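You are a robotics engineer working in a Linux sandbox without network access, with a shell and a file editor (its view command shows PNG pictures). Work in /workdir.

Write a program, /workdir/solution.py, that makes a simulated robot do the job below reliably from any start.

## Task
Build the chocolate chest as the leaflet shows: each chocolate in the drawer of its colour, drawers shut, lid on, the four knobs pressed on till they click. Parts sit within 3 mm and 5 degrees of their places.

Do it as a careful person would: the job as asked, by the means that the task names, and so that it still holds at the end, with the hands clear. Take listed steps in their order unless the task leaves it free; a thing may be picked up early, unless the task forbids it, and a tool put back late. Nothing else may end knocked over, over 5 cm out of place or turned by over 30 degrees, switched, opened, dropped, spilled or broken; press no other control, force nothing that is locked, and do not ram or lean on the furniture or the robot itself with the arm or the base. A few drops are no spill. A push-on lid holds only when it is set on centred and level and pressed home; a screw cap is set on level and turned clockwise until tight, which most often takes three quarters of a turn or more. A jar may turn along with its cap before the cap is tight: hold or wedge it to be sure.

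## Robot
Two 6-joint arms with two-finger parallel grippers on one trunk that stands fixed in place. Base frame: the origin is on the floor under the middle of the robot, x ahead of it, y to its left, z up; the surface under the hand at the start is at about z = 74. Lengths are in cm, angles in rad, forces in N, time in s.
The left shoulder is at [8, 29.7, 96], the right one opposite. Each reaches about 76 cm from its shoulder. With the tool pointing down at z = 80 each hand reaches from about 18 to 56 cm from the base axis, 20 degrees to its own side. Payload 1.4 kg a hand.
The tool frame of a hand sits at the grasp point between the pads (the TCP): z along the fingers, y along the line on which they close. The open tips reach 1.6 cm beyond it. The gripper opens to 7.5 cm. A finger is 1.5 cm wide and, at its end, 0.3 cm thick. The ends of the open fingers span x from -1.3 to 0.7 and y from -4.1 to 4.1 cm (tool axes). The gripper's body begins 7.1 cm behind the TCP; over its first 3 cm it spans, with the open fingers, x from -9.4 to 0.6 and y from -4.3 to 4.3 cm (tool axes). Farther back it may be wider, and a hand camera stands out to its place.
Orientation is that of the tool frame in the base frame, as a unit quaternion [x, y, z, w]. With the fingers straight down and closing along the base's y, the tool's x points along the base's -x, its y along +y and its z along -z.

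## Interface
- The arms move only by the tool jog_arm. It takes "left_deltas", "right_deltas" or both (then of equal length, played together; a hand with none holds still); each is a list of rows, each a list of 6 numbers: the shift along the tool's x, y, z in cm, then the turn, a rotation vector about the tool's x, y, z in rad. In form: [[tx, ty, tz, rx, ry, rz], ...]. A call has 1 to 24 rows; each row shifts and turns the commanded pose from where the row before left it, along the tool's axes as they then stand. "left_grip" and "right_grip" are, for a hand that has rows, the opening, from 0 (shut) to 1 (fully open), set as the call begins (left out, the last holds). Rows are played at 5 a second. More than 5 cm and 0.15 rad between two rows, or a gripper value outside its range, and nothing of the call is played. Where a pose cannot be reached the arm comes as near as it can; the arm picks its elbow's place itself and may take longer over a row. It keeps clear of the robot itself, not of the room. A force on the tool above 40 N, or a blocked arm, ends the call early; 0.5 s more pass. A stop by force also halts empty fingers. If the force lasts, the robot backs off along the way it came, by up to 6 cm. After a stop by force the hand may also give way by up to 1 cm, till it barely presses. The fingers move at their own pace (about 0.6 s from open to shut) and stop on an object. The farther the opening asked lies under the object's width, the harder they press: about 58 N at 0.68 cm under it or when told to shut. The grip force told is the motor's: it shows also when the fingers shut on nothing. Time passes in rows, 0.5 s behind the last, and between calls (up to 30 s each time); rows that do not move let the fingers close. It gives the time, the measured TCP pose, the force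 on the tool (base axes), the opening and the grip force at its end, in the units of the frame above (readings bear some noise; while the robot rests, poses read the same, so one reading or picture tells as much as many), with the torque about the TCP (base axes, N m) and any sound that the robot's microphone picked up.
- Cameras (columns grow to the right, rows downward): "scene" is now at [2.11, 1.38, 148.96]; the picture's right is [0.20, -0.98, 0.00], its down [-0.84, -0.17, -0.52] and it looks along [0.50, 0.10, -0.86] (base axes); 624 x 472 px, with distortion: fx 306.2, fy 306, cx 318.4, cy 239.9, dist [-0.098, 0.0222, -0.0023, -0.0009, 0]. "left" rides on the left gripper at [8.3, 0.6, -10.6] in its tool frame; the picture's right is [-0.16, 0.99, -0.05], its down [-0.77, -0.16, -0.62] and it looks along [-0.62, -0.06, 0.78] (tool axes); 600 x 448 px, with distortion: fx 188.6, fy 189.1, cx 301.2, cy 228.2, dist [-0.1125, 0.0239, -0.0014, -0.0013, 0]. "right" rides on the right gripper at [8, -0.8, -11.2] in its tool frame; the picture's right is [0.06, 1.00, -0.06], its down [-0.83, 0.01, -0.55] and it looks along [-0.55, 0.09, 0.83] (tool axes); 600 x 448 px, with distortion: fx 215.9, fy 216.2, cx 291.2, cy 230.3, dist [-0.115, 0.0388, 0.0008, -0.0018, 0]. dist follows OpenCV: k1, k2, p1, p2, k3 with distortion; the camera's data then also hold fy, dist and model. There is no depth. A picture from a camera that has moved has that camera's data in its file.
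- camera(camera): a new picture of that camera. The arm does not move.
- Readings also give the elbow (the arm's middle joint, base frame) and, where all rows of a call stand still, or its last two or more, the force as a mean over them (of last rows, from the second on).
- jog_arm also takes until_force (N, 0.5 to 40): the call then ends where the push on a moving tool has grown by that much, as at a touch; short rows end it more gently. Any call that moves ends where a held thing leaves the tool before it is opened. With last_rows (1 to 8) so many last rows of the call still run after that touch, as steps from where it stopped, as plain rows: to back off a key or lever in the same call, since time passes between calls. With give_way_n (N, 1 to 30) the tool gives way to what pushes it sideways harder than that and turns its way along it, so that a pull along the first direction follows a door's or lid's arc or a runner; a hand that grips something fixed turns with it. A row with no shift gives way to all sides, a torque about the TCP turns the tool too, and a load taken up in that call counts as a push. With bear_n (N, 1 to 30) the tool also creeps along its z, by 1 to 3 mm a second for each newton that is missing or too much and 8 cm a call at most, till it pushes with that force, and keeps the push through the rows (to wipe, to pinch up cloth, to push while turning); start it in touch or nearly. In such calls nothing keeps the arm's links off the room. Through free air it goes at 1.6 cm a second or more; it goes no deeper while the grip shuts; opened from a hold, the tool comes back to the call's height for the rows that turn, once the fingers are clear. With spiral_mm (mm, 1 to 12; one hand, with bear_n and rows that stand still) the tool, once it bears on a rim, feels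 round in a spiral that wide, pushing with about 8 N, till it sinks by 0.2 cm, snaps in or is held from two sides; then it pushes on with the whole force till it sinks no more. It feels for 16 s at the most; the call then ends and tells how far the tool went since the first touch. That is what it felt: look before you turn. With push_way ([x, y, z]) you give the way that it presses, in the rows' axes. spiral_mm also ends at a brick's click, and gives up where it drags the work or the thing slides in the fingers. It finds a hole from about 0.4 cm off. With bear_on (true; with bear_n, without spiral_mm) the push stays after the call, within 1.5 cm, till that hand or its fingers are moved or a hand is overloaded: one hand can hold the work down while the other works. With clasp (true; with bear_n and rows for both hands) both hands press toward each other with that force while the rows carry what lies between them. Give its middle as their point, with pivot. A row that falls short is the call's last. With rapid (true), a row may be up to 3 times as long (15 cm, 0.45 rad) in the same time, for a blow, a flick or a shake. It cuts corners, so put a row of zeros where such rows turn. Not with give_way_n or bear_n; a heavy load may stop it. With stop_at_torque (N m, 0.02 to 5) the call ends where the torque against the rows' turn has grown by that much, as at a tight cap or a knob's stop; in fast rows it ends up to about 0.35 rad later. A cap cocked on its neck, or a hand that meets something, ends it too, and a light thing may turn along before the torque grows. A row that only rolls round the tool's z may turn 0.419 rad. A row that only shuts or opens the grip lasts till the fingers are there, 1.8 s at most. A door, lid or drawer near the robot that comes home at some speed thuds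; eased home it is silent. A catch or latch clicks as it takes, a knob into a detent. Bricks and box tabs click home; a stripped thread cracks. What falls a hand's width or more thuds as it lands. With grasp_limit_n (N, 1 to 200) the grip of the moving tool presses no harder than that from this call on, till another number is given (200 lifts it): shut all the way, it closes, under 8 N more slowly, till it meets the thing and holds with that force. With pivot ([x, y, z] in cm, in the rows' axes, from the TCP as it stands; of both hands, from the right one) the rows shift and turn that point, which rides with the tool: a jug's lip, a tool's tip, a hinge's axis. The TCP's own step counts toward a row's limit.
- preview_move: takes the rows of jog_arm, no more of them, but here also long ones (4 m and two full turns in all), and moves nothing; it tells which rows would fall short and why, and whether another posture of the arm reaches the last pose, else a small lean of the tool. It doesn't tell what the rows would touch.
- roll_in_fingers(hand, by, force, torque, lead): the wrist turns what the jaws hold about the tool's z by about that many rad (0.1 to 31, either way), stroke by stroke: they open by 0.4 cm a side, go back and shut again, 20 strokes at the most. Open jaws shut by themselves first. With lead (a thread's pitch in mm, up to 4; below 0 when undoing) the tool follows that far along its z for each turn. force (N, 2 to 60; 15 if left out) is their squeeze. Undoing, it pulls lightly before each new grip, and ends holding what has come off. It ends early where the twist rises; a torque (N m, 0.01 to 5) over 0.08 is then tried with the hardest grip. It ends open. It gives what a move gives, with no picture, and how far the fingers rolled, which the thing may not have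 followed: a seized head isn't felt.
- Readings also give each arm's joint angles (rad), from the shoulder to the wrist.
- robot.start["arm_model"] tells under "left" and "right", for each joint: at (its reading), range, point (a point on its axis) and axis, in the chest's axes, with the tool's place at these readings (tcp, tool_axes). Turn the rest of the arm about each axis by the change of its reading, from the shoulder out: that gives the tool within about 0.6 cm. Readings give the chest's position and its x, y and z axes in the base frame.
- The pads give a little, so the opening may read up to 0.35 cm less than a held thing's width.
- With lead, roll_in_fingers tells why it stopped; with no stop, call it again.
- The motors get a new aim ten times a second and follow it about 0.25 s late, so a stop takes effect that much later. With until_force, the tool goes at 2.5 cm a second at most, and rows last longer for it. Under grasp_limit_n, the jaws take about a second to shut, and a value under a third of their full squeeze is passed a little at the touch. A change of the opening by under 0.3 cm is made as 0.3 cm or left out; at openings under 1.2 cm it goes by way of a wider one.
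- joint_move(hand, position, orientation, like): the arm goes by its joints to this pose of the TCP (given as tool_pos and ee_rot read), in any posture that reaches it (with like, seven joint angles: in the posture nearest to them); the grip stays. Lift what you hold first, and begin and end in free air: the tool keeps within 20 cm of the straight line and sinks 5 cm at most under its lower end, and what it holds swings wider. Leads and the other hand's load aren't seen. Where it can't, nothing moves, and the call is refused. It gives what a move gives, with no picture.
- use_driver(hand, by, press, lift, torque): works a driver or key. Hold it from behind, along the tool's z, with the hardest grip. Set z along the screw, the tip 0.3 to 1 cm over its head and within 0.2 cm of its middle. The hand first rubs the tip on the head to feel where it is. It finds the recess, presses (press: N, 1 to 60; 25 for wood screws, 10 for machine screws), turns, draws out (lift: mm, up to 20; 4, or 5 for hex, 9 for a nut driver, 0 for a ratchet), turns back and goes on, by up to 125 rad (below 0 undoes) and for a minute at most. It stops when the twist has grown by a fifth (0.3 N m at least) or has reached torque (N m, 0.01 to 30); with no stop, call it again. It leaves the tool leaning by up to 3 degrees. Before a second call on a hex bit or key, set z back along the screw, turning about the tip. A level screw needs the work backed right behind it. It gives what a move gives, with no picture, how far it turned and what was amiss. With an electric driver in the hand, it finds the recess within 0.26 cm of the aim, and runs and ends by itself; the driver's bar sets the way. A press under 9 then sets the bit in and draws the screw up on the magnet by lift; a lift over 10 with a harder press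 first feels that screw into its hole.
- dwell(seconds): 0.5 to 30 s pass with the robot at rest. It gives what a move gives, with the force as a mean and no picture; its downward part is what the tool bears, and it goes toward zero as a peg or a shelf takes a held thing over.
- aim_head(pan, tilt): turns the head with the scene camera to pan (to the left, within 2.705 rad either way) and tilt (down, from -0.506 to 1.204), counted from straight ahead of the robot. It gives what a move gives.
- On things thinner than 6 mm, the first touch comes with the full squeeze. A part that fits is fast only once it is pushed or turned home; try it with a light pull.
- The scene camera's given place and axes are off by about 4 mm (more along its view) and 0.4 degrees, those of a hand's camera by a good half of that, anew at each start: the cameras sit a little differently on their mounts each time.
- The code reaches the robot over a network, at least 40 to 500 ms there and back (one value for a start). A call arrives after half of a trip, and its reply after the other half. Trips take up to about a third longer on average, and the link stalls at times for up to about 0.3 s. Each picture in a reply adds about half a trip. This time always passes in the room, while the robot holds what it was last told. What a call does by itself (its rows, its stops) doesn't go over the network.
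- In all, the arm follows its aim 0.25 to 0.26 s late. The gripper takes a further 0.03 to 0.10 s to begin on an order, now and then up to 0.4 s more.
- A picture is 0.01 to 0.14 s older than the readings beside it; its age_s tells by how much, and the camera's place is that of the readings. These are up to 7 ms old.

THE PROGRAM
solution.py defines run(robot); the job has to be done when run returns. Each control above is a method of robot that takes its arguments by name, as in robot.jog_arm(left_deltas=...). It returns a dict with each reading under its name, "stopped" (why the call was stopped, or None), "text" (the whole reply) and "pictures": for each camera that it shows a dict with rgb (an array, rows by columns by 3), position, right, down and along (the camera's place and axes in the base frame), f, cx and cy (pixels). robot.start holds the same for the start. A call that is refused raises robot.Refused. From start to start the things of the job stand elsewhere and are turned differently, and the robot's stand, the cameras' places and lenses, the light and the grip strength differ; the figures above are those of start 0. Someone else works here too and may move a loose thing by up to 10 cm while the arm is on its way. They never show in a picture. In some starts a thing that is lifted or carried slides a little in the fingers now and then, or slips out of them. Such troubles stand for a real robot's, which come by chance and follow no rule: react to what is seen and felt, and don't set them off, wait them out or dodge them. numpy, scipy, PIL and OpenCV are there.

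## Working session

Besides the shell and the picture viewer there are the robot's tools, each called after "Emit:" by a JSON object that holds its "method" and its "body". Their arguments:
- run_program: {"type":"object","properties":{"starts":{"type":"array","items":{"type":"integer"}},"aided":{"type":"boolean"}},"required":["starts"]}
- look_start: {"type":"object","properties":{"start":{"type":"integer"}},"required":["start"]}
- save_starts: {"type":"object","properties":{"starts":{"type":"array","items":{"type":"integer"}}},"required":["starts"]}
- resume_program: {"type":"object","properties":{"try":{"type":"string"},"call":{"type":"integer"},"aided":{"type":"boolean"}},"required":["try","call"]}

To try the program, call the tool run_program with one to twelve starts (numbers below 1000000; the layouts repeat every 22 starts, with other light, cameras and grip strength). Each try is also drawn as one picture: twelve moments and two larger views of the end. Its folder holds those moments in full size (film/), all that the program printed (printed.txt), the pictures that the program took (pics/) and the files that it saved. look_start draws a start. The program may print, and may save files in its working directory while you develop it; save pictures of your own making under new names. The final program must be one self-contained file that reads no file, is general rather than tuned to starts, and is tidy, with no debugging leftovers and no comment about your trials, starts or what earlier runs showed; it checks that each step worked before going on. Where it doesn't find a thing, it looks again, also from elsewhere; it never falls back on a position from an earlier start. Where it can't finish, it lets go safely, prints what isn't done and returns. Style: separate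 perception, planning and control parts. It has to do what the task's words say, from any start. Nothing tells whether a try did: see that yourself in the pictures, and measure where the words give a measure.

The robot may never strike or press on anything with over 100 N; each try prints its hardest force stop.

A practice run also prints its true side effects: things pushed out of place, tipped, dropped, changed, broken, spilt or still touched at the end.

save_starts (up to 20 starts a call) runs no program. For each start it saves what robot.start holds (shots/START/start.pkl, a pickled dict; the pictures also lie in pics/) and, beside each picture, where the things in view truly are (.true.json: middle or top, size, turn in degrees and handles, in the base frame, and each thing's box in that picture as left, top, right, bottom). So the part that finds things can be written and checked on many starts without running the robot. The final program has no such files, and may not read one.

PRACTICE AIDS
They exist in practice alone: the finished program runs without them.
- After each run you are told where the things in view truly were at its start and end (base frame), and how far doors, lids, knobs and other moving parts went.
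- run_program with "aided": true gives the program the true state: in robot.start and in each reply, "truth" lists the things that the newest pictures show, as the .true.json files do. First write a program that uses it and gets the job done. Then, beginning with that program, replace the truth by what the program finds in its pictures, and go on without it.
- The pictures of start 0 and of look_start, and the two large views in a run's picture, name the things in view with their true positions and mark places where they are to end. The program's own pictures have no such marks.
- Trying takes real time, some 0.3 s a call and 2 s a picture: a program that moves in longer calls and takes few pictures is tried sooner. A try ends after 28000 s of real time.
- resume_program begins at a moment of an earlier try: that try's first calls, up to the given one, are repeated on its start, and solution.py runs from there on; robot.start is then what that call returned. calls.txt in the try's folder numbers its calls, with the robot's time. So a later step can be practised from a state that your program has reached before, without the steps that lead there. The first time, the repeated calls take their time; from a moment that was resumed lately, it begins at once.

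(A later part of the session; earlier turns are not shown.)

```bash
cd /workdir && cat src/j_control.py src/k_skills.py
```

```text
# =============================================================================
# Control: soft joints with friction, steered by their readings and by sight
# =============================================================================

FRICTION_LEAD = np.array([5, 12, 8, 8, 7, 5]) / 1000
STOP_SCATTER = np.array([2.0, 2.0, 3.0, 3.0, 1.3, 2.0]) / 1000
JOINT_SETS = np.array(list(itertools.product((0.0, 1.0), repeat=6)))


def gauge(tool, points, axes, tolerance):
    """The matrix that turns a shift and turn of the tool into errors of points that it carries.

    The errors are taken along `axes`, in units of `tolerance` (for all, by axis or by point).
    """
    return np.vstack([np.c_[axes.T, -axes.T @ skew(point - tool[:3, 3])] / allowed[:, None]
                      for point, allowed in zip(points, np.broadcast_to(tolerance, points.shape))]
                     + [np.eye(6)[3:] / 0.06])


def tool_gauge(tool, tolerance):
    return gauge(tool, apply(tool, [(0, -2, 1), (0, 2, 1), (-1, 0, -1)]), np.eye(3), tolerance)


class Arm:
    """One arm. It keeps the commanded pose, and learns how far each joint stops short of it."""

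    def __init__(self, robot, belief, hand):
        self.robot, self.belief, self.hand = robot, belief, hand
        self.reply, self.sounds = robot.start, []
        self.aim, self.opening = self.q, belief.arms[hand].gap
        self.leads = {1: FRICTION_LEAD.copy(), -1: -FRICTION_LEAD}
        self.restate()

    @property
    def q(self):
        return self.belief.arms[self.hand].q

    @property
    def gap(self):
        return self.belief.arms[self.hand].gap

    @property
    def tool(self):
        return self.belief.pose(self.hand)

    @property
    def force(self):
        return np.array(self.reply.get(self.hand + "_mean force", self.reply[self.hand + "_ft_force"]))

    def held(self):
        return [part for part in self.belief.located() if part.root().parent == self.hand]

    def take_in(self, reply):
        self.reply = reply
        self.belief.read(reply)

    def restate(self):
        """Set the commanded pose outright, so that program and robot agree on it."""
        T = forward(self.hand, np.clip(self.aim, JOINT_LOW + 0.01, JOINT_HIGH - 0.01))
        turn = rot_log(T[:3, :3])
        try:
            self.take_in(self.robot.joint_move(
                hand=self.hand, position=T[:3, 3].tolist(),
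                orientation=[*(unit(turn) * math.sin(norm(turn) / 2)).tolist(), math.cos(norm(turn) / 2)]))
        except self.robot.Refused:
            self.aim = self.q

    def relax(self):
        """Drop what is left of the last command, and with it any push."""
        self.aim = self.q
        self.restate()

    def send(self, aims, opening=None, **options):
        """Play motor aims as rows; False if the robot stopped early."""
        if opening is not None:
            self.opening = opening
            options[self.hand + "_grip"] = float(np.clip(opening / FULLY_OPEN, 0, 1))
        for first in range(0, len(aims), 24):
            batch = aims[first:first + 24]
            poses = [forward(self.hand, q) for q in [self.aim, *batch]]
            rows = [untwist(inv(a) @ b).tolist() for a, b in zip(poses, poses[1:])]
            self.take_in(self.robot.jog_arm(**{self.hand + "_deltas": rows}, **options))
            self.aim = batch[-1]
            if self.reply["stopped"]:
                self.relax()
                return False
        pressed = abs(self.aim - self.q) > 0.003
        self.belief.arms[self.hand].play[pressed] = np.sign(self.aim - self.q)[pressed]
        return True

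    def steps(self, start, goal, step):
        """Even steps of the joints, each within `step` cm and the turn that a row allows."""
        for count in itertools.count(int(abs(goal - start).max() / 0.14) + 1):
            aims = np.linspace(start, goal, count + 1)
            poses = [forward(self.hand, q) for q in aims]
            if (np.array([separation(a, b) for a, b in zip(poses, poses[1:])]) < (step, 0.13)).all():
                return list(aims[1:])

    def sweep(self, postures, opening=None, step=3.2):
        """Pass through postures; if the robot stops on the way, go on more slowly."""
        for posture_ in postures:
            for slower in (1, 2, 3):
                aims = self.steps(self.aim, posture_, step / slower)
                last = posture_ is postures[-1]
                if last:
                    aims[-1:] = [posture_ + ([self.aim, *aims][-2] - posture_) * k for k in (0.3, 0, 0)]
                if self.send(aims, opening):
                    break
            else:
                return False
        return True

    def travel(self, q, opening=None):
        held, back = self.held(), inv(self.tool)
        room = Room(self.belief, self.hand, dict.fromkeys(held))
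        load = [(part.shape, back @ self.belief.pose(part)) for part in held]
        return self.sweep(room.route(self.q, q, max(self.gap, opening or 0), load), opening)

    def shut(self, squeeze):
        return self.send([self.aim], 0, grasp_limit_n=squeeze)

    def open(self, opening):
        return self.send([self.aim], min(opening, FULLY_OPEN))

    def motors(self, T):
        """Motor angles that truly bring the tool to T, with all known errors taken out."""
        q = self.belief.motors_for(self.hand, T, -0.02)
        if q is None:
            return None
        return q + self.belief[self.hand, "offset"] - self.belief.joint_error(self.hand, q)

    def glide(self, poses, step=0.6, care=None, rest=1, **options):
        """Move the tool along straight lines, leading each joint by its friction.

        `care` is a gauge of the errors that matter. Joints whose move would add more scatter
        than it removes error stay where they are.
        """
        belief, hand = self.belief, self.hand
        path = [U for a, b in zip([self.tool, *poses], poses) for U in straight(a, b, step, 0.1)]
        targets = [self.motors(T) for T in [self.tool, *path]]
        if any(q is None for q in targets):
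            return False
        moves = np.array(targets[1:]) - targets[0]
        active, wanted = self.choose_joints(moves, care)
        moves = (moves + np.outer(np.linspace(0, 1, len(moves) + 1)[1:], wanted - moves[-1])) * active
        play, start = belief.arms[hand].play, self.q
        way, furthest, aims = np.zeros(6), np.zeros(6), []
        for move in moves:
            turning = abs(move - furthest) > np.where(way == 0, 1e-5, 0.002)
            way = np.where(turning, np.sign(move - furthest), way)
            furthest = np.where((move - furthest) * way > 0, move, furthest)
            lead = (self.leads[1] * (1 + way) + self.leads[-1] * (1 - way)) / 2
            slack = -belief[hand, "play"] * (way - play) * abs(way)
            aims += self.steps(aims[-1] if aims else self.aim, start + move + slack + lead, 4.5)
        self.way = way * (abs(furthest) > 0)
        return self.send(aims + aims[-1:] * rest, **options)

    def choose_joints(self, moves, care):
        J = (tool_gauge(self.tool, 0.1) if care is None else care) @ jacobian(
            self.hand, self.q + moves[-1] + self.belief[self.hand, "offset"])
        needed, choices = abs(moves).max(axis=0) > 0.02, []
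        for active in JOINT_SETS[(JOINT_SETS >= needed).all(axis=1)]:
            wanted = moves[-1] * active
            wanted += np.linalg.solve((J * active).T @ (J * active) + np.eye(6) * 300,
                                      (J * active).T @ J @ (moves[-1] - wanted))
            miss = np.sum((J @ (wanted - moves[-1])) ** 2) + np.sum((J * active * STOP_SCATTER) ** 2)
            choices.append((miss + 1e3 * (not active.any()), active, wanted))
        return min(choices, key=lambda choice: choice[0])[1:]

    def glide_freely(self, poses, **options):
        """A glide through free air, which also shows how far the joints stop short."""
        start = self.q
        if not self.glide(poses, **options):
            return False
        if abs(self.aim - self.q).max() > 0.06:
            self.relax()
            return False
        for way, lead in self.leads.items():
            short = (self.aim - self.q) * way
            stuck = abs(self.q - start) < 0.0012
            seen = np.where(stuck, np.maximum(short, lead * way), short).clip(-0.01, 0.035)
            lead += 0.5 * (seen * way - lead) * (self.way == way)
        return True

    def miss(self, T, care):
        """The largest error by a gauge, between the tool and T."""
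        tool = self.tool
        return abs(care @ np.r_[T[:3, 3] - tool[:3, 3], rot_log(T[:3, :3] @ tool[:3, :3].T)]).max()

    def trim(self, T, care, tries=4):
        """Correct by the readings till the tool is at T, as the gauge has it."""
        for _ in range(tries):
            if self.miss(T, care) < 1 or not self.glide_freely([T], step=1.0, care=care):
                break
        return self.miss(T, care) < 1


# =============================================================================
# Skills: looking, picking up and setting down
# =============================================================================

SQUEEZE = {"chocolate": 1.5, "sides": 6.0, "ends": 1.0, "faces": 6.0}
OVERVIEW = dict(pan=0.25, tilt=0.95)


class Trouble(Exception):
    """A step did not work out; it may be tried again."""


class Worker:
    def __init__(self, robot):
        self.robot, self.belief = robot, Belief(robot.start)
        self.lenses = {hand: Lens(robot.start["pictures"][hand]) for hand in HANDS}
        self.arms = {hand: Arm(robot, self.belief, hand) for hand in HANDS}
        add = self.belief.add_part
        self.carcass, self.lid, self.shelf = add("carcass"), add("lid"), add("shelf")
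        self.drawers = {flavour: add("drawer", flavour) for flavour in FLAVOURS}
        self.divider, self.stand = add("divider"), add("stand")
        self.chocolates = {flavour: add("chocolate", flavour) for flavour in FLAVOURS}
        self.knobs = [add("knob") for _ in BAYS]
        self.table, self.home, self.calibrated, self.failed_grasps = None, None, set(), []

    # Looking

    def view(self, camera):
        shot = self.robot.camera(camera=camera)["pictures"][camera]
        if camera not in self.lenses:
            self.lenses[camera] = Lens(shot)
        return View(self.belief, camera, self.lenses[camera], shot)

    def look(self, arm, *focus):
        view = self.view(arm.hand)
        track(view, focus)
        return view

    def search(self, view):
        """Look in a view for all parts whose place is not known."""
        for part in self.belief.parts:
            if part.located or part is self.stand:
                continue
            if part is self.divider and not self.stand.located:
                if find(view, part, self.table, height=STAND_FLOOR):
                    self.place_stand()
            else:
                find(view, part, self.table)

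    def place_stand(self):
        T = self.divider.local
        self.belief.put(self.stand, None, pose(T[:3, 3] * (1, 1, 0), rot_z(yaw_of(T))), np.zeros(6))

    def survey(self):
        view = self.view("scene")
        if self.table is None:
            self.table = table_outline(view)
        loose = [part for part in self.belief.located() if part.parent is None]
        track(view, loose)
        for part in loose:
            if view.denies(part) and view.fits[part].shown > 0.8:
                part.located = False
        self.search(view)
        return view

    def locate(self, part):
        """Look for a part till it is found: from the head, then from the hands."""
        if part.located:
            return
        self.park()
        self.survey()
        for x, y in ((55, 10), (55, 35), (35, 45), (30, 15), (35, -15), (55, -15)):
            if part.located:
                return
            arm = self.use("left" if y > 0 else "right")
            q = plan_view(self.belief, arm.hand, np.array([x, y, self.belief.table]), 28)
            if q is not None and arm.travel(q):
                self.search(self.look(arm))
        if not part.located:
            raise Trouble(f"the {part.name} is not to be seen")

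    def park(self, hands=HANDS):
        for hand in hands:
            if abs(self.arms[hand].q - PARKED[hand]).max() > 0.1:
                self.arms[hand].travel(PARKED[hand])

    def use(self, hand):
        self.park([other(hand)])
        if hand not in self.calibrated:
            self.calibrated.add(hand)
            self.calibrate(self.arms[hand])
        return self.arms[hand]

    def calibrate(self, arm):
        """Look at the large parts from unlike postures, which shows the arm's own errors."""
        belief, seen = self.belief, []
        track_fingers(self.view(arm.hand))
        targets = sorted((part for part in belief.located() if part.shape.radius > 4), key=lambda part: (
            norm(belief.pose(part)[:2, 3] - (42, ARM_BASE[arm.hand][1] / 2)) - 4 * part.shape.radius))
        for distance, room_needed in ((30, 7), (26, 5), (22, 3.5), (20, 3), (20, 3)):
            for part in targets:
                middle = apply(belief.pose(part), Z * part.shape.high[2] * 0.8)
                q = plan_view(belief, arm.hand, middle, distance, seen, room_needed)
                if q is not None:
                    seen.append(q)
                    arm.travel(q, FULLY_OPEN)
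                    track_fingers(self.look(arm))
                    break

    def inspect(self, part, distance=18, along=None, unlike=()):
        """A close look at a part, with the nearer hand."""
        middle = apply(self.belief.pose(part), part.shape.middle)
        arm = self.use("left" if middle[1] > -8 else "right")
        q = plan_view(self.belief, arm.hand, middle, distance, unlike, 1.5, along)
        if q is not None:
            arm.travel(q, FULLY_OPEN)
        return self.look(arm, part)

    # Handling

    def pick(self, part, hand, grasp):
        belief, arm = self.belief, self.use(hand)
        planned, opening = belief.pose(part), opening_for(grasp, belief.scale)
        for distance in (7, 2.5):
            target = belief.pose(part) @ tool_in_part(grasp, belief.scale)
            q = posture(belief, hand, backed_off(target, distance), 0.01)
            if q is None:
                continue
            arm.travel(q, opening)
            if self.look(arm, part).denies(part):
                part.located = False
                raise Trouble(f"the {part.name} is not where it was")
            if (np.array(separation(planned, belief.pose(part))) > (1.5, 0.25)).any():
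                raise Trouble(f"the {part.name} lies otherwise than planned for")
        if part is self.divider and part.local[2, 3] > STAND_FLOOR / 2 and part.parent is None:
            self.place_stand()
        target = belief.pose(part) @ tool_in_part(grasp, belief.scale)
        if separation(arm.tool, target)[0] > 5 or not (
                arm.trim(target, tool_gauge(target, 0.1)) or arm.miss(target, tool_gauge(target, 0.25)) < 1):
            self.failed_grasps.append((hand, grasp))
            raise Trouble(f"the hand does not get to the {part.name}")
        arm.shut(SQUEEZE.get(part.kind, SQUEEZE.get(grasp.style, 200)))
        self.take_hold(arm, part, grasp)
        self.lift(arm, planned[:3, :3] @ grasp.lean @ planned[2, :3])
        self.check_hold(arm, part, self.look(arm, part))

    def lift(self, arm, up):
        """Raise the hand; if the part sticks, pull harder by aiming higher."""
        start = arm.tool
        for height in (2.5, 3.5, 4.5, 6.0):
            reachable = [T for k in (1, 0.7, 0.4) if arm.motors(T := shifted(start, up * height * k)) is not None]
            arm.glide(reachable[:1] or [start])
            if arm.tool[2, 3] > start[2, 3] + 1.0:
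                break

    def take_hold(self, arm, part, grasp):
        """The pads centre the part and lay its faces flat against them."""
        belief = self.belief
        belief.attach(part, arm.hand)
        belief.loosen(part, (0.06, 0.3, 0.06, 0.08, 0.02, 0.08))
        lever, closing = part.local[:3, :3] @ grasp.point * belief.scale, part.local[:3, :3] @ grasp.axes[:, 1]
        J = np.array([[*Y, *np.cross(lever, Y)], [0, 0, 0, *X], [0, 0, 0, *Z]])
        error = np.r_[PAD_MIDDLE - part.local[1, 3] - lever[1], np.cross(closing, Y)[::2]]
        flat = 0.025 if grasp.style in ("round", "ends") else 0.005
        information = np.diag(np.array([0.04, flat, flat]) ** -2)
        belief.update(belief.columns(part, J), information, information @ error)
        arm.grasp = settled(grasp)

    def check_hold(self, arm, part, view):
        least = 0.5 if part is self.lid else 0.45 * arm.grasp.width * self.belief.scale
        if arm.gap < least:
            part.located, part.parent = False, None
            raise Trouble(f"the {part.name} is not in the hand")
        if view.denies(part) and not track_part(view, part, 1.5):
            raise Trouble(f"the {part.name} has shifted in the hand")

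    def let_go(self, arm, part, parent, local, spare=None, way=None):
        self.belief.put(part, parent, local, (ON_TABLE if parent is None else ANY_WAY) * 0.12)
        arm.open(arm.gap + (spare or arm.grasp.spare))
        for distance in (3, 2):
            if arm.glide([backed_off(arm.tool, distance, way)], step=1.0):
                break

    def set_down(self, arm, part, T):
        belief = self.belief
        for height in (2.0, 1.2, 0.6):
            q = posture(belief, arm.hand, shifted(T, Z * height) @ inv(part.local), 0.01)
            if q is not None:
                arm.travel(q)
                break
        self.check_hold(arm, part, self.look(arm, part))
        above = shifted(T, Z * 0.4) @ inv(part.local)
        arm.trim(above, gauge(above, apply(T, part.shape.boxes[0]), np.eye(3), (0.3, 0.3, 0.12)))
        arm.glide([shifted(above, -Z * 0.5)], step=0.3)
        now = belief.pose(part)
        self.let_go(arm, part, None, pose((*now[:2, 3], T[2, 3] - belief.table),
                                          rot_z(yaw_of(now @ inv(T))) @ T[:3, :3]))
        if self.look(arm, part).denies(part):
            part.located = False

    def stations(self, part):
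        belief = self.belief
        if part is self.divider:
            return []
        zone = work_zone(self.home, belief.scale)[:0 if part is self.carcass else None]
        yaws = np.arange(12) * math.pi / 6
        return [(pose((*spot, belief.table), rot_z(yaw)), cost)
                for spot, cost in free_spots(belief, part, self.table, zone) for yaw in yaws]

    def fetch(self, part, end_cost):
        """Get a part into a hand with a grasp that `end_cost` accepts; gives the arm."""
        for _ in range(5):
            self.locate(part)
            if part.kind == "drawer" and part.facing < FACING_SURE:
                self.inspect(part, along=self.belief.pose(part)[:3, 1])
            leg = plan_transfer(self.belief, part, end_cost, self.stations(part), self.failed_grasps)
            if leg is None:
                raise Trouble(f"no way to grasp the {part.name}")
            hand, grasp, station = leg
            self.pick(part, hand, grasp)
            if station is None:
                return self.arms[hand]
            self.set_down(self.arms[hand], part, station)
        raise Trouble(f"the {part.name} does not come to hand")

    def move(self, part, places):
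        """Move a part over the table to one of some places (pose, cost)."""
        rooms = {(hand, i): Room(self.belief, hand, {part: T}, False)
                 for hand in HANDS for i, (T, _) in enumerate(places)}

        def best_place(hand, grasp):
            for i, (T, toll) in enumerate(places):
                cost = grasp_cost(rooms[hand, i], grasp, T, 0.1)
                if cost is not None:
                    return cost + toll, T
            return None, None

        arm = self.fetch(part, lambda hand, grasp: best_place(hand, grasp)[0])
        self.set_down(arm, part, best_place(arm.hand, arm.grasp)[1])
```

```bash
cd /workdir && cat src/l_fitting.py src/m_job.py dev/hooks.py dev/x3.py dev/aid.py tools/build.sh tools/ov.py tools/sub.py dev/lib2.py
```

```text
# =============================================================================
# Skills 2: fitting parts into the chest
# =============================================================================

class Fitter(Worker):
    def place_on(self, parent, local):
        return self.belief.pose(parent) @ self.belief.scaled(local)

    def watch(self, arm, part):
        view = self.look(arm, part, self.carcass)
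        if part.parent == arm.hand:
            self.check_hold(arm, part, view)
        if view.denies(self.carcass) and not track_part(view, self.carcass, 2.0):
            raise Trouble("the chest is not where it was")
        return view

    def look_from_side(self, arm, plate):
        """A hand sees a plate that it holds only edge on, so the other hand looks at its face."""
        helper, T = self.arms[other(arm.hand)], self.belief.pose(plate)
        q = plan_view(self.belief, helper.hand, T[:3, 3] + Z, 29, along=T[:3, 0])
        if q is not None and helper.travel(q, FULLY_OPEN):
            self.belief.loosen(plate, freedom(plate) * 0.3)
            self.look(helper, plate, self.carcass)
        self.park([helper.hand])

    def steer(self, arm, part, parent, local, points, step):
        """Move, look and correct till points of the held part are where `local` puts them."""
        def goal():
            place = self.place_on(parent, local)
            tool = place @ inv(part.local)
            return tool, gauge(tool, apply(place, points * self.belief.scale),
                               self.belief.pose(parent)[:3, :3], step.tolerance)

        chest = self.belief.pose(self.carcass)
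        for _ in range(4 if step.free else 2):
            tool, care = goal()
            if step.free:
                arm.trim(tool, care * 1.2)
            else:
                arm.glide([tool], step=0.35, care=care)
            self.watch(arm, part)
            if arm.miss(*goal()) < 1:
                return True
            if separation(chest, self.belief.pose(self.carcass))[0] > 0.35:
                return False
        return step.free and arm.miss(*goal()) < 2.5

    def insert(self, part, parent, seat):
        """Fetch a part and guide it into its seat; where it catches, draw back and aim anew."""
        belief, way = self.belief, WAYS_IN[part.kind]
        seating = plan_seating(belief, part, self.place_on(parent, seat))
        arm = self.fetch(part, lambda hand, grasp: seating(hand, grasp)[0])
        turn = seating(arm.hand, arm.grasp)[1]
        points = apply(inv(turn), way.points)

        def tool_at(step):
            return self.place_on(parent, seat @ step.offset @ turn) @ inv(part.local)

        q = posture(belief, arm.hand, tool_at(way.stages[0]), 0.0)
        if q is None:
            raise Trouble(f"the seat of the {part.name} is out of reach")
        arm.travel(q)
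        for aside in (0, 0.04, -0.04, 0.08, -0.08):
            self.watch(arm, part)
            if part is self.divider:
                self.look_from_side(arm, part)
            if all(self.steer(arm, part, parent, shifted(seat, X * aside) @ step.offset @ turn, points, step)
                   for step in way.stages[1:]):
                break
            arm.glide([tool_at(step) for step in way.stages[1::-1]])
        else:
            raise Trouble(f"the {part.name} does not go in")
        short = inv(self.place_on(parent, seat)) @ belief.pose(part)
        rest = pose(short[:3, 3] * (0, part.kind == "drawer", 0), rot_z(yaw_of(turn)))
        self.let_go(arm, part, parent, belief.scaled(seat) @ rest, way.spare, way.retreat)
        self.watch(arm, part)
        return arm

    def shut_drawer(self, drawer, bay):
        """Push on the front with both fingertips, one on either side of the peg."""
        belief, arm = self.belief, self.use("left")
        pusher = pose(PEG[:3, 3] * belief.scale, tool_axes(QUARTER, rad(44))) @ pose((0.6, 0, -FINGER_TIP))
        q = posture(belief, "left", belief.pose(drawer) @ shifted(pusher, -1.2 * Y), 0.0)
        if q is None:
            raise Trouble(f"the {drawer.name} is out of reach")
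        arm.travel(q)
        arm.open(2.0)
        for beyond in (0.15, 0.3, 0.45):
            tool = self.place_on(self.carcass, bay) @ shifted(pusher, beyond * Y)
            arm.glide([tool], step=0.35, care=tool_gauge(tool, 0.3))
            belief.put(drawer, self.carcass, belief.scaled(bay), (0.04, 0.3, 0.01, 0.005, 0.005, 0.01))
            arm.glide([self.place_on(self.carcass, bay) @ shifted(pusher, (0, -1.5, 3.0))], step=1.0)
            if self.watch(arm, drawer).confirms(drawer) and drawer.local[1, 3] > bay[1, 3] - 0.15:
                return
            arm.glide([belief.pose(drawer) @ shifted(pusher, -1.2 * Y)], step=1.0)
        raise Trouble(f"the {drawer.name} does not shut")


# =============================================================================
# The job
# =============================================================================

class Builder(Fitter):
    def prepare(self):
        for hand in HANDS:
            self.arms[hand].sweep([PARKED[hand]])
        self.robot.aim_head(**OVERVIEW)
        votes = read_leaflet(self.survey())
        self.order = max(votes, key=votes.get)
        for hand in HANDS:
            self.use(hand)

    def bring_home(self):
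        self.locate(self.carcass)
        if self.home is None:
            self.home = plan_home(self.belief, self.carcass, self.table)
        self.home[2, 3] = self.belief.table
        for part in in_the_way(self.belief, self.carcass, self.home):
            self.move(part, self.stations(part))
        if (np.array(separation(self.belief.pose(self.carcass), self.home)) > (2.5, 0.15)).any():
            self.move(self.carcass, [(self.home, 0)])

    def attempt(self, step, *args, tries=4):
        for _ in range(tries):
            try:
                return step(*args)
            except Trouble as trouble:
                print(trouble)
        raise Trouble("giving up")

import pickle,os,time,sys,traceback
class Spy:
    def __init__(s,robot):s.r=robot;s.start=robot.start;s.Refused=robot.Refused;s.n=0;s.clock=robot.start.get('clock',0);s.truth=None
    def __getattr__(s,k):
        if k.startswith('__'):raise AttributeError(k)
        def f(**kw):
            s.n+=1
            try:r=getattr(s.r,k)(**kw)
            except s.Refused as e:log('REFUSED',k,e);raise
            s.clock=r.get('clock',s.clock);s.truth=r.get('truth',s.truth)
            if k=='camera':s.sum=int(np.asarray(r['pictures'][kw['camera']]['rgb']).sum(dtype='i8'))
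            if r.get('stopped'):log('STOP',r['stopped'][:150])
            extra=[l for l in r['text'].split('\n') if l and not l.startswith(('clock','left','right','chest','head'))]
            if extra and k!='camera' and not r.get('stopped'):log('TEXT',' | '.join(extra)[:260])
            return r
        return f
SPY=None
def log(*a):
    with open('log.txt','a') as f:print('[%d %.0fs]'%(SPY.n,SPY.clock),*[round(float(x),2) if isinstance(x,(float,np.floating)) else x for x in a],file=f)
def mm(T):return (untwist(T)*([10]*3+[57.3]*3)).round(1)
_track=track
def track(view,focus=(),**kw):
    B=view.belief;C0=view.camera()[0];before={p:p.local.copy() for p in focus}
    _track(view,focus,**kw)
    if view.name!='scene':
        log('look',view.name[0],mm(inv(C0)@view.camera()[0]),sum(f.good for f in view.fits.values()),*['| %s %s'%(p.name,'%d %.2f %.2f %.2f %s'%(f.good,f.support,f.fill,f.shown,mm(inv(before[p])@p.local)) if (f:=view.fits.get(p)) else 'unseen') for p in focus])
    os.makedirs('ov',exist_ok=True)
    placed=view.bodies()
    pickle.dump((view.name,view.lens.gain,view.told,inv(view.camera()[0])@pose(Z*(B.table+MAT)),B.arms[view.name].gap if view.name!='scene' else 0,
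        [((k.kind,k.flavour) if isinstance(k,Part) else k,T,s,view.confirms(k),k in view.fits,k in focus) for k,(sh,T,s) in placed.items() if isinstance(k,Part) or k==view.name],SPY.sum),open('ov/%03d.pkl'%SPY.n,'wb'))
def wrap_method(cls,name,pre=None,post=None):
    f=getattr(cls,name)
    def g(s,*a,**k):
        if pre:pre(s,*a,**k)
        r=f(s,*a,**k)
        if post:post(s,r,*a,**k)
        return r
    g.__name__=name;setattr(cls,name,g)
wrap_method(Worker,'pick',lambda s,p,h,g:log('PICK',p.name,h,g.style,g.point,g.pitch,round(57.3*norm(rot_log(g.lean))),'at',s.belief.pose(p)[:2,3].round(),round(math.degrees(yaw_of(s.belief.pose(p))))))
wrap_method(Worker,'take_hold',lambda s,a,p,g:log('gap',a.gap,'of',g.width*s.belief.scale,a.reply[a.hand+'_grasp_force'],'force',a.force))
wrap_method(Worker,'set_down',lambda s,a,p,T:log('SETDOWN',p.name,T[:2,3].round(),round(math.degrees(yaw_of(T)))))
wrap_method(Worker,'survey',None,lambda s,r:log('SURVEY missing',[p.name for p in s.belief.parts if not p.located]))
def _steer(s,r,arm,p,par,local,pts,step):
    pl=s.place_on(par,local);R=s.belief.pose(par)[:3,:3];k=s.belief.scale
    e=(apply(s.belief.pose(p),pts*k)-apply(pl,pts*k))@R*10
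    log('STEER',p.name,step.offset[1:3,3],r,e[0].round(1),e[-1].round(1),'F',arm.force.round())
wrap_method(Fitter,'steer',None,_steer)
wrap_method(Fitter,'insert',None,lambda s,r,p,par,seat:log('INSERTED',p.name,mm(inv(s.belief.scaled(seat))@p.local)))
wrap_method(Fitter,'shut_drawer',None,lambda s,r,p,seat:log('SHUT',p.name,mm(inv(s.belief.scaled(seat))@p.local)))
def _glide(s,r,poses,**k):
    q=s.motors(poses[-1])
    log('  glide',s.hand[0],r,'left',mm(inv(poses[-1])@s.tool),'aim-q',((s.aim-s.q)*1000).round().astype(int),'way',getattr(s,'way',np.zeros(6)).astype(int),'dq',None if q is None else ((q-s.q)*1000).round().astype(int),'q2 %.2f'%s.q[2])
wrap_method(Arm,'glide',None,_glide)
_print=print
def print(*a,**k):
    if 'file' not in k:log('PRINT',*a)
    _print(*a,**k)
def checkpoint(job,name):
    for a in job.arms.values():a.robot=None
    job.robot=None;job.arms['left'].robot=SPY;job.arms['left'].send([job.arms['left'].aim]);job.arms['left'].robot=None
    class P(pickle.Pickler):
        def persistent_id(s,o):
            return o.__name__ if isinstance(o,type) and globals().get(o.__name__) is o and o.__module__==Part.__module__ else None
    f='/workdir/ck/%.1f_%.2f.pkl'%(SPY.clock,job.arms['left'].reply['left_tool_pos'][0]);P(open(f,'wb')).dump((job,name,SPY.n))
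    job.robot=SPY
    for a in job.arms.values():a.robot=SPY
    log('CHECKPOINT',name);_print('ck',name,SPY.n)
def restore(robot):
    import glob
    class U(pickle.Unpickler):
        def persistent_load(s,n):return globals()[n]
    key=lambda f:(lambda c,x:abs(c-robot.start['clock'])+5*abs(x-robot.start['left_tool_pos'][0]))(*map(float,os.path.basename(f)[:-4].split('_')))
    f=min(sorted(glob.glob('/workdir/ck/*.pkl'),key=os.path.getmtime)[::-1],key=key);job,name,SPY.n=U(open(f,'rb')).load();log('RESTORED',f,name,key(f))
    job.robot=SPY
    for a in job.arms.values():a.robot=SPY
    for p in job.belief.parts:p.shape=shape_of(p.kind,p.flavour)
    return job,name
def run(robot):
    global SPY
    SPY=Spy(robot);t0=time.process_time()
    job,name=restore(robot) if robot.start.get('clock',0)>1 else (Builder(SPY),None)
    try:experiment(job,name)
    except Exception:
        log(traceback.format_exc());_print(traceback.format_exc()[-700:])
    _print('cpu %.0f calls %d'%(time.process_time()-t0,SPY.n))
def experiment(job,name):
    if name is None:
        job.prepare();log(job.order,job.belief.scale,job.belief.table)
    C=job.carcass;o=job.order
    def drawer(i):
        job.insert(job.drawers[o[i]],C,BAYS[i]);job.shut_drawer(job.drawers[o[i]],BAYS[i])
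    def choc(i):job.insert(job.chocolates[o[i]],job.drawers[o[i]],CUP)
    steps=[('home',job.bring_home),('divider',lambda:job.insert(job.divider,C,SEATS['divider'])),('d1',lambda:drawer(1)),('d0',lambda:drawer(0)),('c1',lambda:choc(1)),('c0',lambda:choc(0)),
      ('shelf',lambda:job.insert(job.shelf,C,SEATS['shelf'])),('d3',lambda:drawer(3)),('d2',lambda:drawer(2)),('c3',lambda:choc(3)),('c2',lambda:choc(2)),('lid',lambda:job.insert(job.lid,C,SEATS['lid']))]
    names=[n for n,_ in steps]
    for n,f in steps[names.index(name)+1 if name else 0:]:
        for k in range(3):
            try:f();break
            except Trouble as t:
                print(t)
                if any(a.held() for a in job.arms.values()) or 'chest' in str(t) or 'shut' in str(t):return
        else:return
        checkpoint(job,n)
np.set_printoptions(precision=2,suppress=True,linewidth=200)
def parse_truth(tr):
    out=[]
    for t in tr:
        n=t['name'];w=n.split()
        k={'chest carcass':'carcass','gold divider':'divider','white shelf insert':'shelf','gold bow lid':'lid','gold drawer knob':'knob'}.get(n)
        if 'paper drawer' in n:k=w[0]+' drawer'
        if 'foil chocolate' in n:k=w[0]+' chocolate'
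        if not k:continue
        T=pose([*t['centre'][:2],t['foot_top_z'][0]],rot_z(rad(t['yaw'])))
        if 'drawer' in k:T=T@pose([0,0.25,0])
        out.append((k,T,t))
    return out
def truth_scale(tr):
    ref={'carcass':[15,9.25,9.06],'shelf':[12.15,6.43,3.8],'lid':[13.75,8.0,3.18]}
    a=b=0
    for k,T,t in parse_truth(tr):
        if k in ref:a+=np.dot(ref[k],t['size']);b+=np.dot(ref[k],ref[k])
    return a/b
def overlay(view,zoom=2,focus=None,size=None):
    v=cv2.resize(np.clip(view.image[...,::-1],0,255).astype('u1'),None,fx=zoom,fy=zoom,interpolation=cv2.INTER_CUBIC)
    placed=view.bodies();st=view.stage(list(placed.values()));c=view.lens.centre
    for i,k in enumerate(placed):
        if isinstance(k,tuple):continue
        o=st.outline(i,5/zoom+1)
        if k is focus and len(o.pixels):c=o.pixels.mean(0)
        col=(255,255,0) if view.confirms(k) else (0,0,255) if k in view.fits else (0,255,255)
        for u in o.pixels:
            u=np.round((u+.5)*zoom-.5).astype(int);v[u[1]:u[1]+1+(zoom>2),u[0]:u[0]+1+(zoom>2)]=col
    if size:
        x0,y0=(np.clip(c-size/2,0,np.array(view.lens.size)-size)*zoom).astype(int);v=v[y0:y0+int(size*zoom),x0:x0+int(size*zoom)]
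    return np.ascontiguousarray(v[::-1,::-1] if view.name!='scene' else v)
def grid(ims,cols,f):
    H=max(i.shape[0] for i in ims);W=max(i.shape[1] for i in ims);M=np.zeros((-(-len(ims)//cols)*H,cols*W,3),'u1')
    for k,i in enumerate(ims): M[k//cols*H:k//cols*H+i.shape[0],k%cols*W:k%cols*W+i.shape[1]]=i
    cv2.imwrite(f,M)
#!/bin/sh
cd /workdir; mkdir -p ck
if [ -n "$1" ]; then (echo 'import os;os.environ["OPENBLAS_NUM_THREADS"]="1"'; cat src/*.py dev/aid.py dev/hooks.py dev/$1.py) > solution.py; else cat src/*.py > solution.py; fi
python3 -m py_compile solution.py && wc -l solution.py
# ov.py RUN zoom size cols calls...   -> /tmp/ov.png
exec(open('/workdir/dev/lib2.py').read())
run=glob.glob('/workdir/runs/%s*'%sys.argv[1])[0];zoom=float(sys.argv[2]);size=int(sys.argv[3]);cols=int(sys.argv[4])
ims=[]
js={f:json.load(open(f)) for f in sorted(glob.glob(run+'/pics/*.json'))}
for c in sys.argv[5:]:
    raw=c.endswith('r');c=int(c.rstrip('r'))
    d=pickle.load(open(run+'/ov/%03d.pkl'%c,'rb'));cam,gain,told,mat,gap,items=d[:6]
    cands=[f for f in js if cam in os.path.basename(f) and norm(np.array(js[f]['position'])-told[:3,3])<0.05]
    if len(d)>6:f=min(cands,key=lambda f:abs(int(cv2.imread(f[:-4]+'png').sum(dtype='i8'))-d[6]))
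    else:f=min(cands,key=lambda f:abs(int(os.path.basename(f)[:3])-c*1.2))
    shot=dict(js[f]);shot['rgb']=cv2.imread(f[:-4]+'png')[...,::-1];shot.setdefault('f',shot.get('fx'))
    L=Lens(shot);L.gain=gain;img=L.develop(shot['rgb'])
    v=cv2.resize(np.clip(img[...,::-1],0,255).astype('u1'),None,fx=zoom,fy=zoom,interpolation=cv2.INTER_CUBIC)
    placed=[(gripper_shape(round(max(gap,0)*50)/50) if isinstance(k,str) else shape_of(*k),T,s) for k,T,s,*_ in items]
    cen=L.centre;best=1e9
    if placed:
        st=Stage(L,placed,mat)
        for i,(k,T,s,good,fitted,foc) in enumerate(items):
            o=st.outline(i,5/zoom+1)
            if foc and placed[i][0].radius<best:best=placed[i][0].radius;cen=L.project(apply(T,placed[i][0].middle))
            col=(255,255,0) if good else (0,0,255) if fitted else (0,255,255)
            if not raw:
              for u in o.pixels:
                u=np.round((u+.5)*zoom-.5).astype(int);v[u[1]:u[1]+1+(zoom>2),u[0]:u[0]+1+(zoom>2)]=col
    if size:
        x0,y0=(np.clip(cen-size/2,0,np.array(L.size)-size)*zoom).astype(int);v=v[y0:y0+int(size*zoom),x0:x0+int(size*zoom)]
    v=np.ascontiguousarray(v[::-1,::-1] if cam!='scene' else v);cv2.putText(v,'%d %s'%(c,os.path.basename(f)[:-5]),(3,14),0,0.5,(0,255,255),1);ims.append(v)
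grid(ims,cols,'/tmp/ov.png')
def sub(f,a,b,n=1):
    import glob
    f=glob.glob('/workdir/src/%s*'%f)[0] if '/' not in f else f
    s=open(f).read();assert a in s,(f,a[:80]);open(f,'w').write(s.replace(a,b) if n==0 else s.replace(a,b,n))
def between(f,a,b,new):
    import glob
    f=glob.glob('/workdir/src/%s*'%f)[0] if '/' not in f else f
    s=open(f).read();i=s.index(a);j=s.index(b,i+1) if b else len(s);open(f,'w').write(s[:i]+new+s[j:])
import os
os.environ['OPENBLAS_NUM_THREADS']='1'
import pickle,glob,json,time,sys
for f in sorted(glob.glob('/workdir/src/*.py')): exec(compile(open(f).read(),f,'exec'))
exec(compile(open('/workdir/dev/aid.py').read(),'/workdir/dev/aid.py','exec'))
def from_truth(s):
    st=pickle.load(open('/workdir/shots/%d/start.pkl'%s,'rb'));B=Belief(st);seen=[];P={}
    tr=[]
    for f in sorted(glob.glob('/workdir/shots/%d/pics/*.true.json'%s)):
        t=json.load(open(f));tr+=t.get('things',t) if isinstance(t,dict) else t
    B['scale'][0]=truth_scale(tr);L=parse_truth(tr);B['table'][0]=np.median([T[2,3] for k,T,t in L])
    for k,T,t in L:
        if (k,t['centre']) in seen:continue
        seen.append((k,t['centre']));p=B.add_part(*k.split()[::-1]);P[k if k!='knob' else 'knob%d'%sum(a=='knob' for a,_ in seen)]=p
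        T=T.copy();T[2,3]=STAND_FLOOR*(k=='divider');B.put(p,None,T,np.zeros(6))
        if k=='divider':P['stand']=B.add_part('stand');B.put(P['stand'],None,shifted(T,-Z*STAND_FLOOR),np.zeros(6))
    for h in HANDS:B.arms[h].q=PARKED[h]
    return B,P
TABLE=np.array([[16,-42],[95,-42],[95,75],[16,75]],'f4')
```

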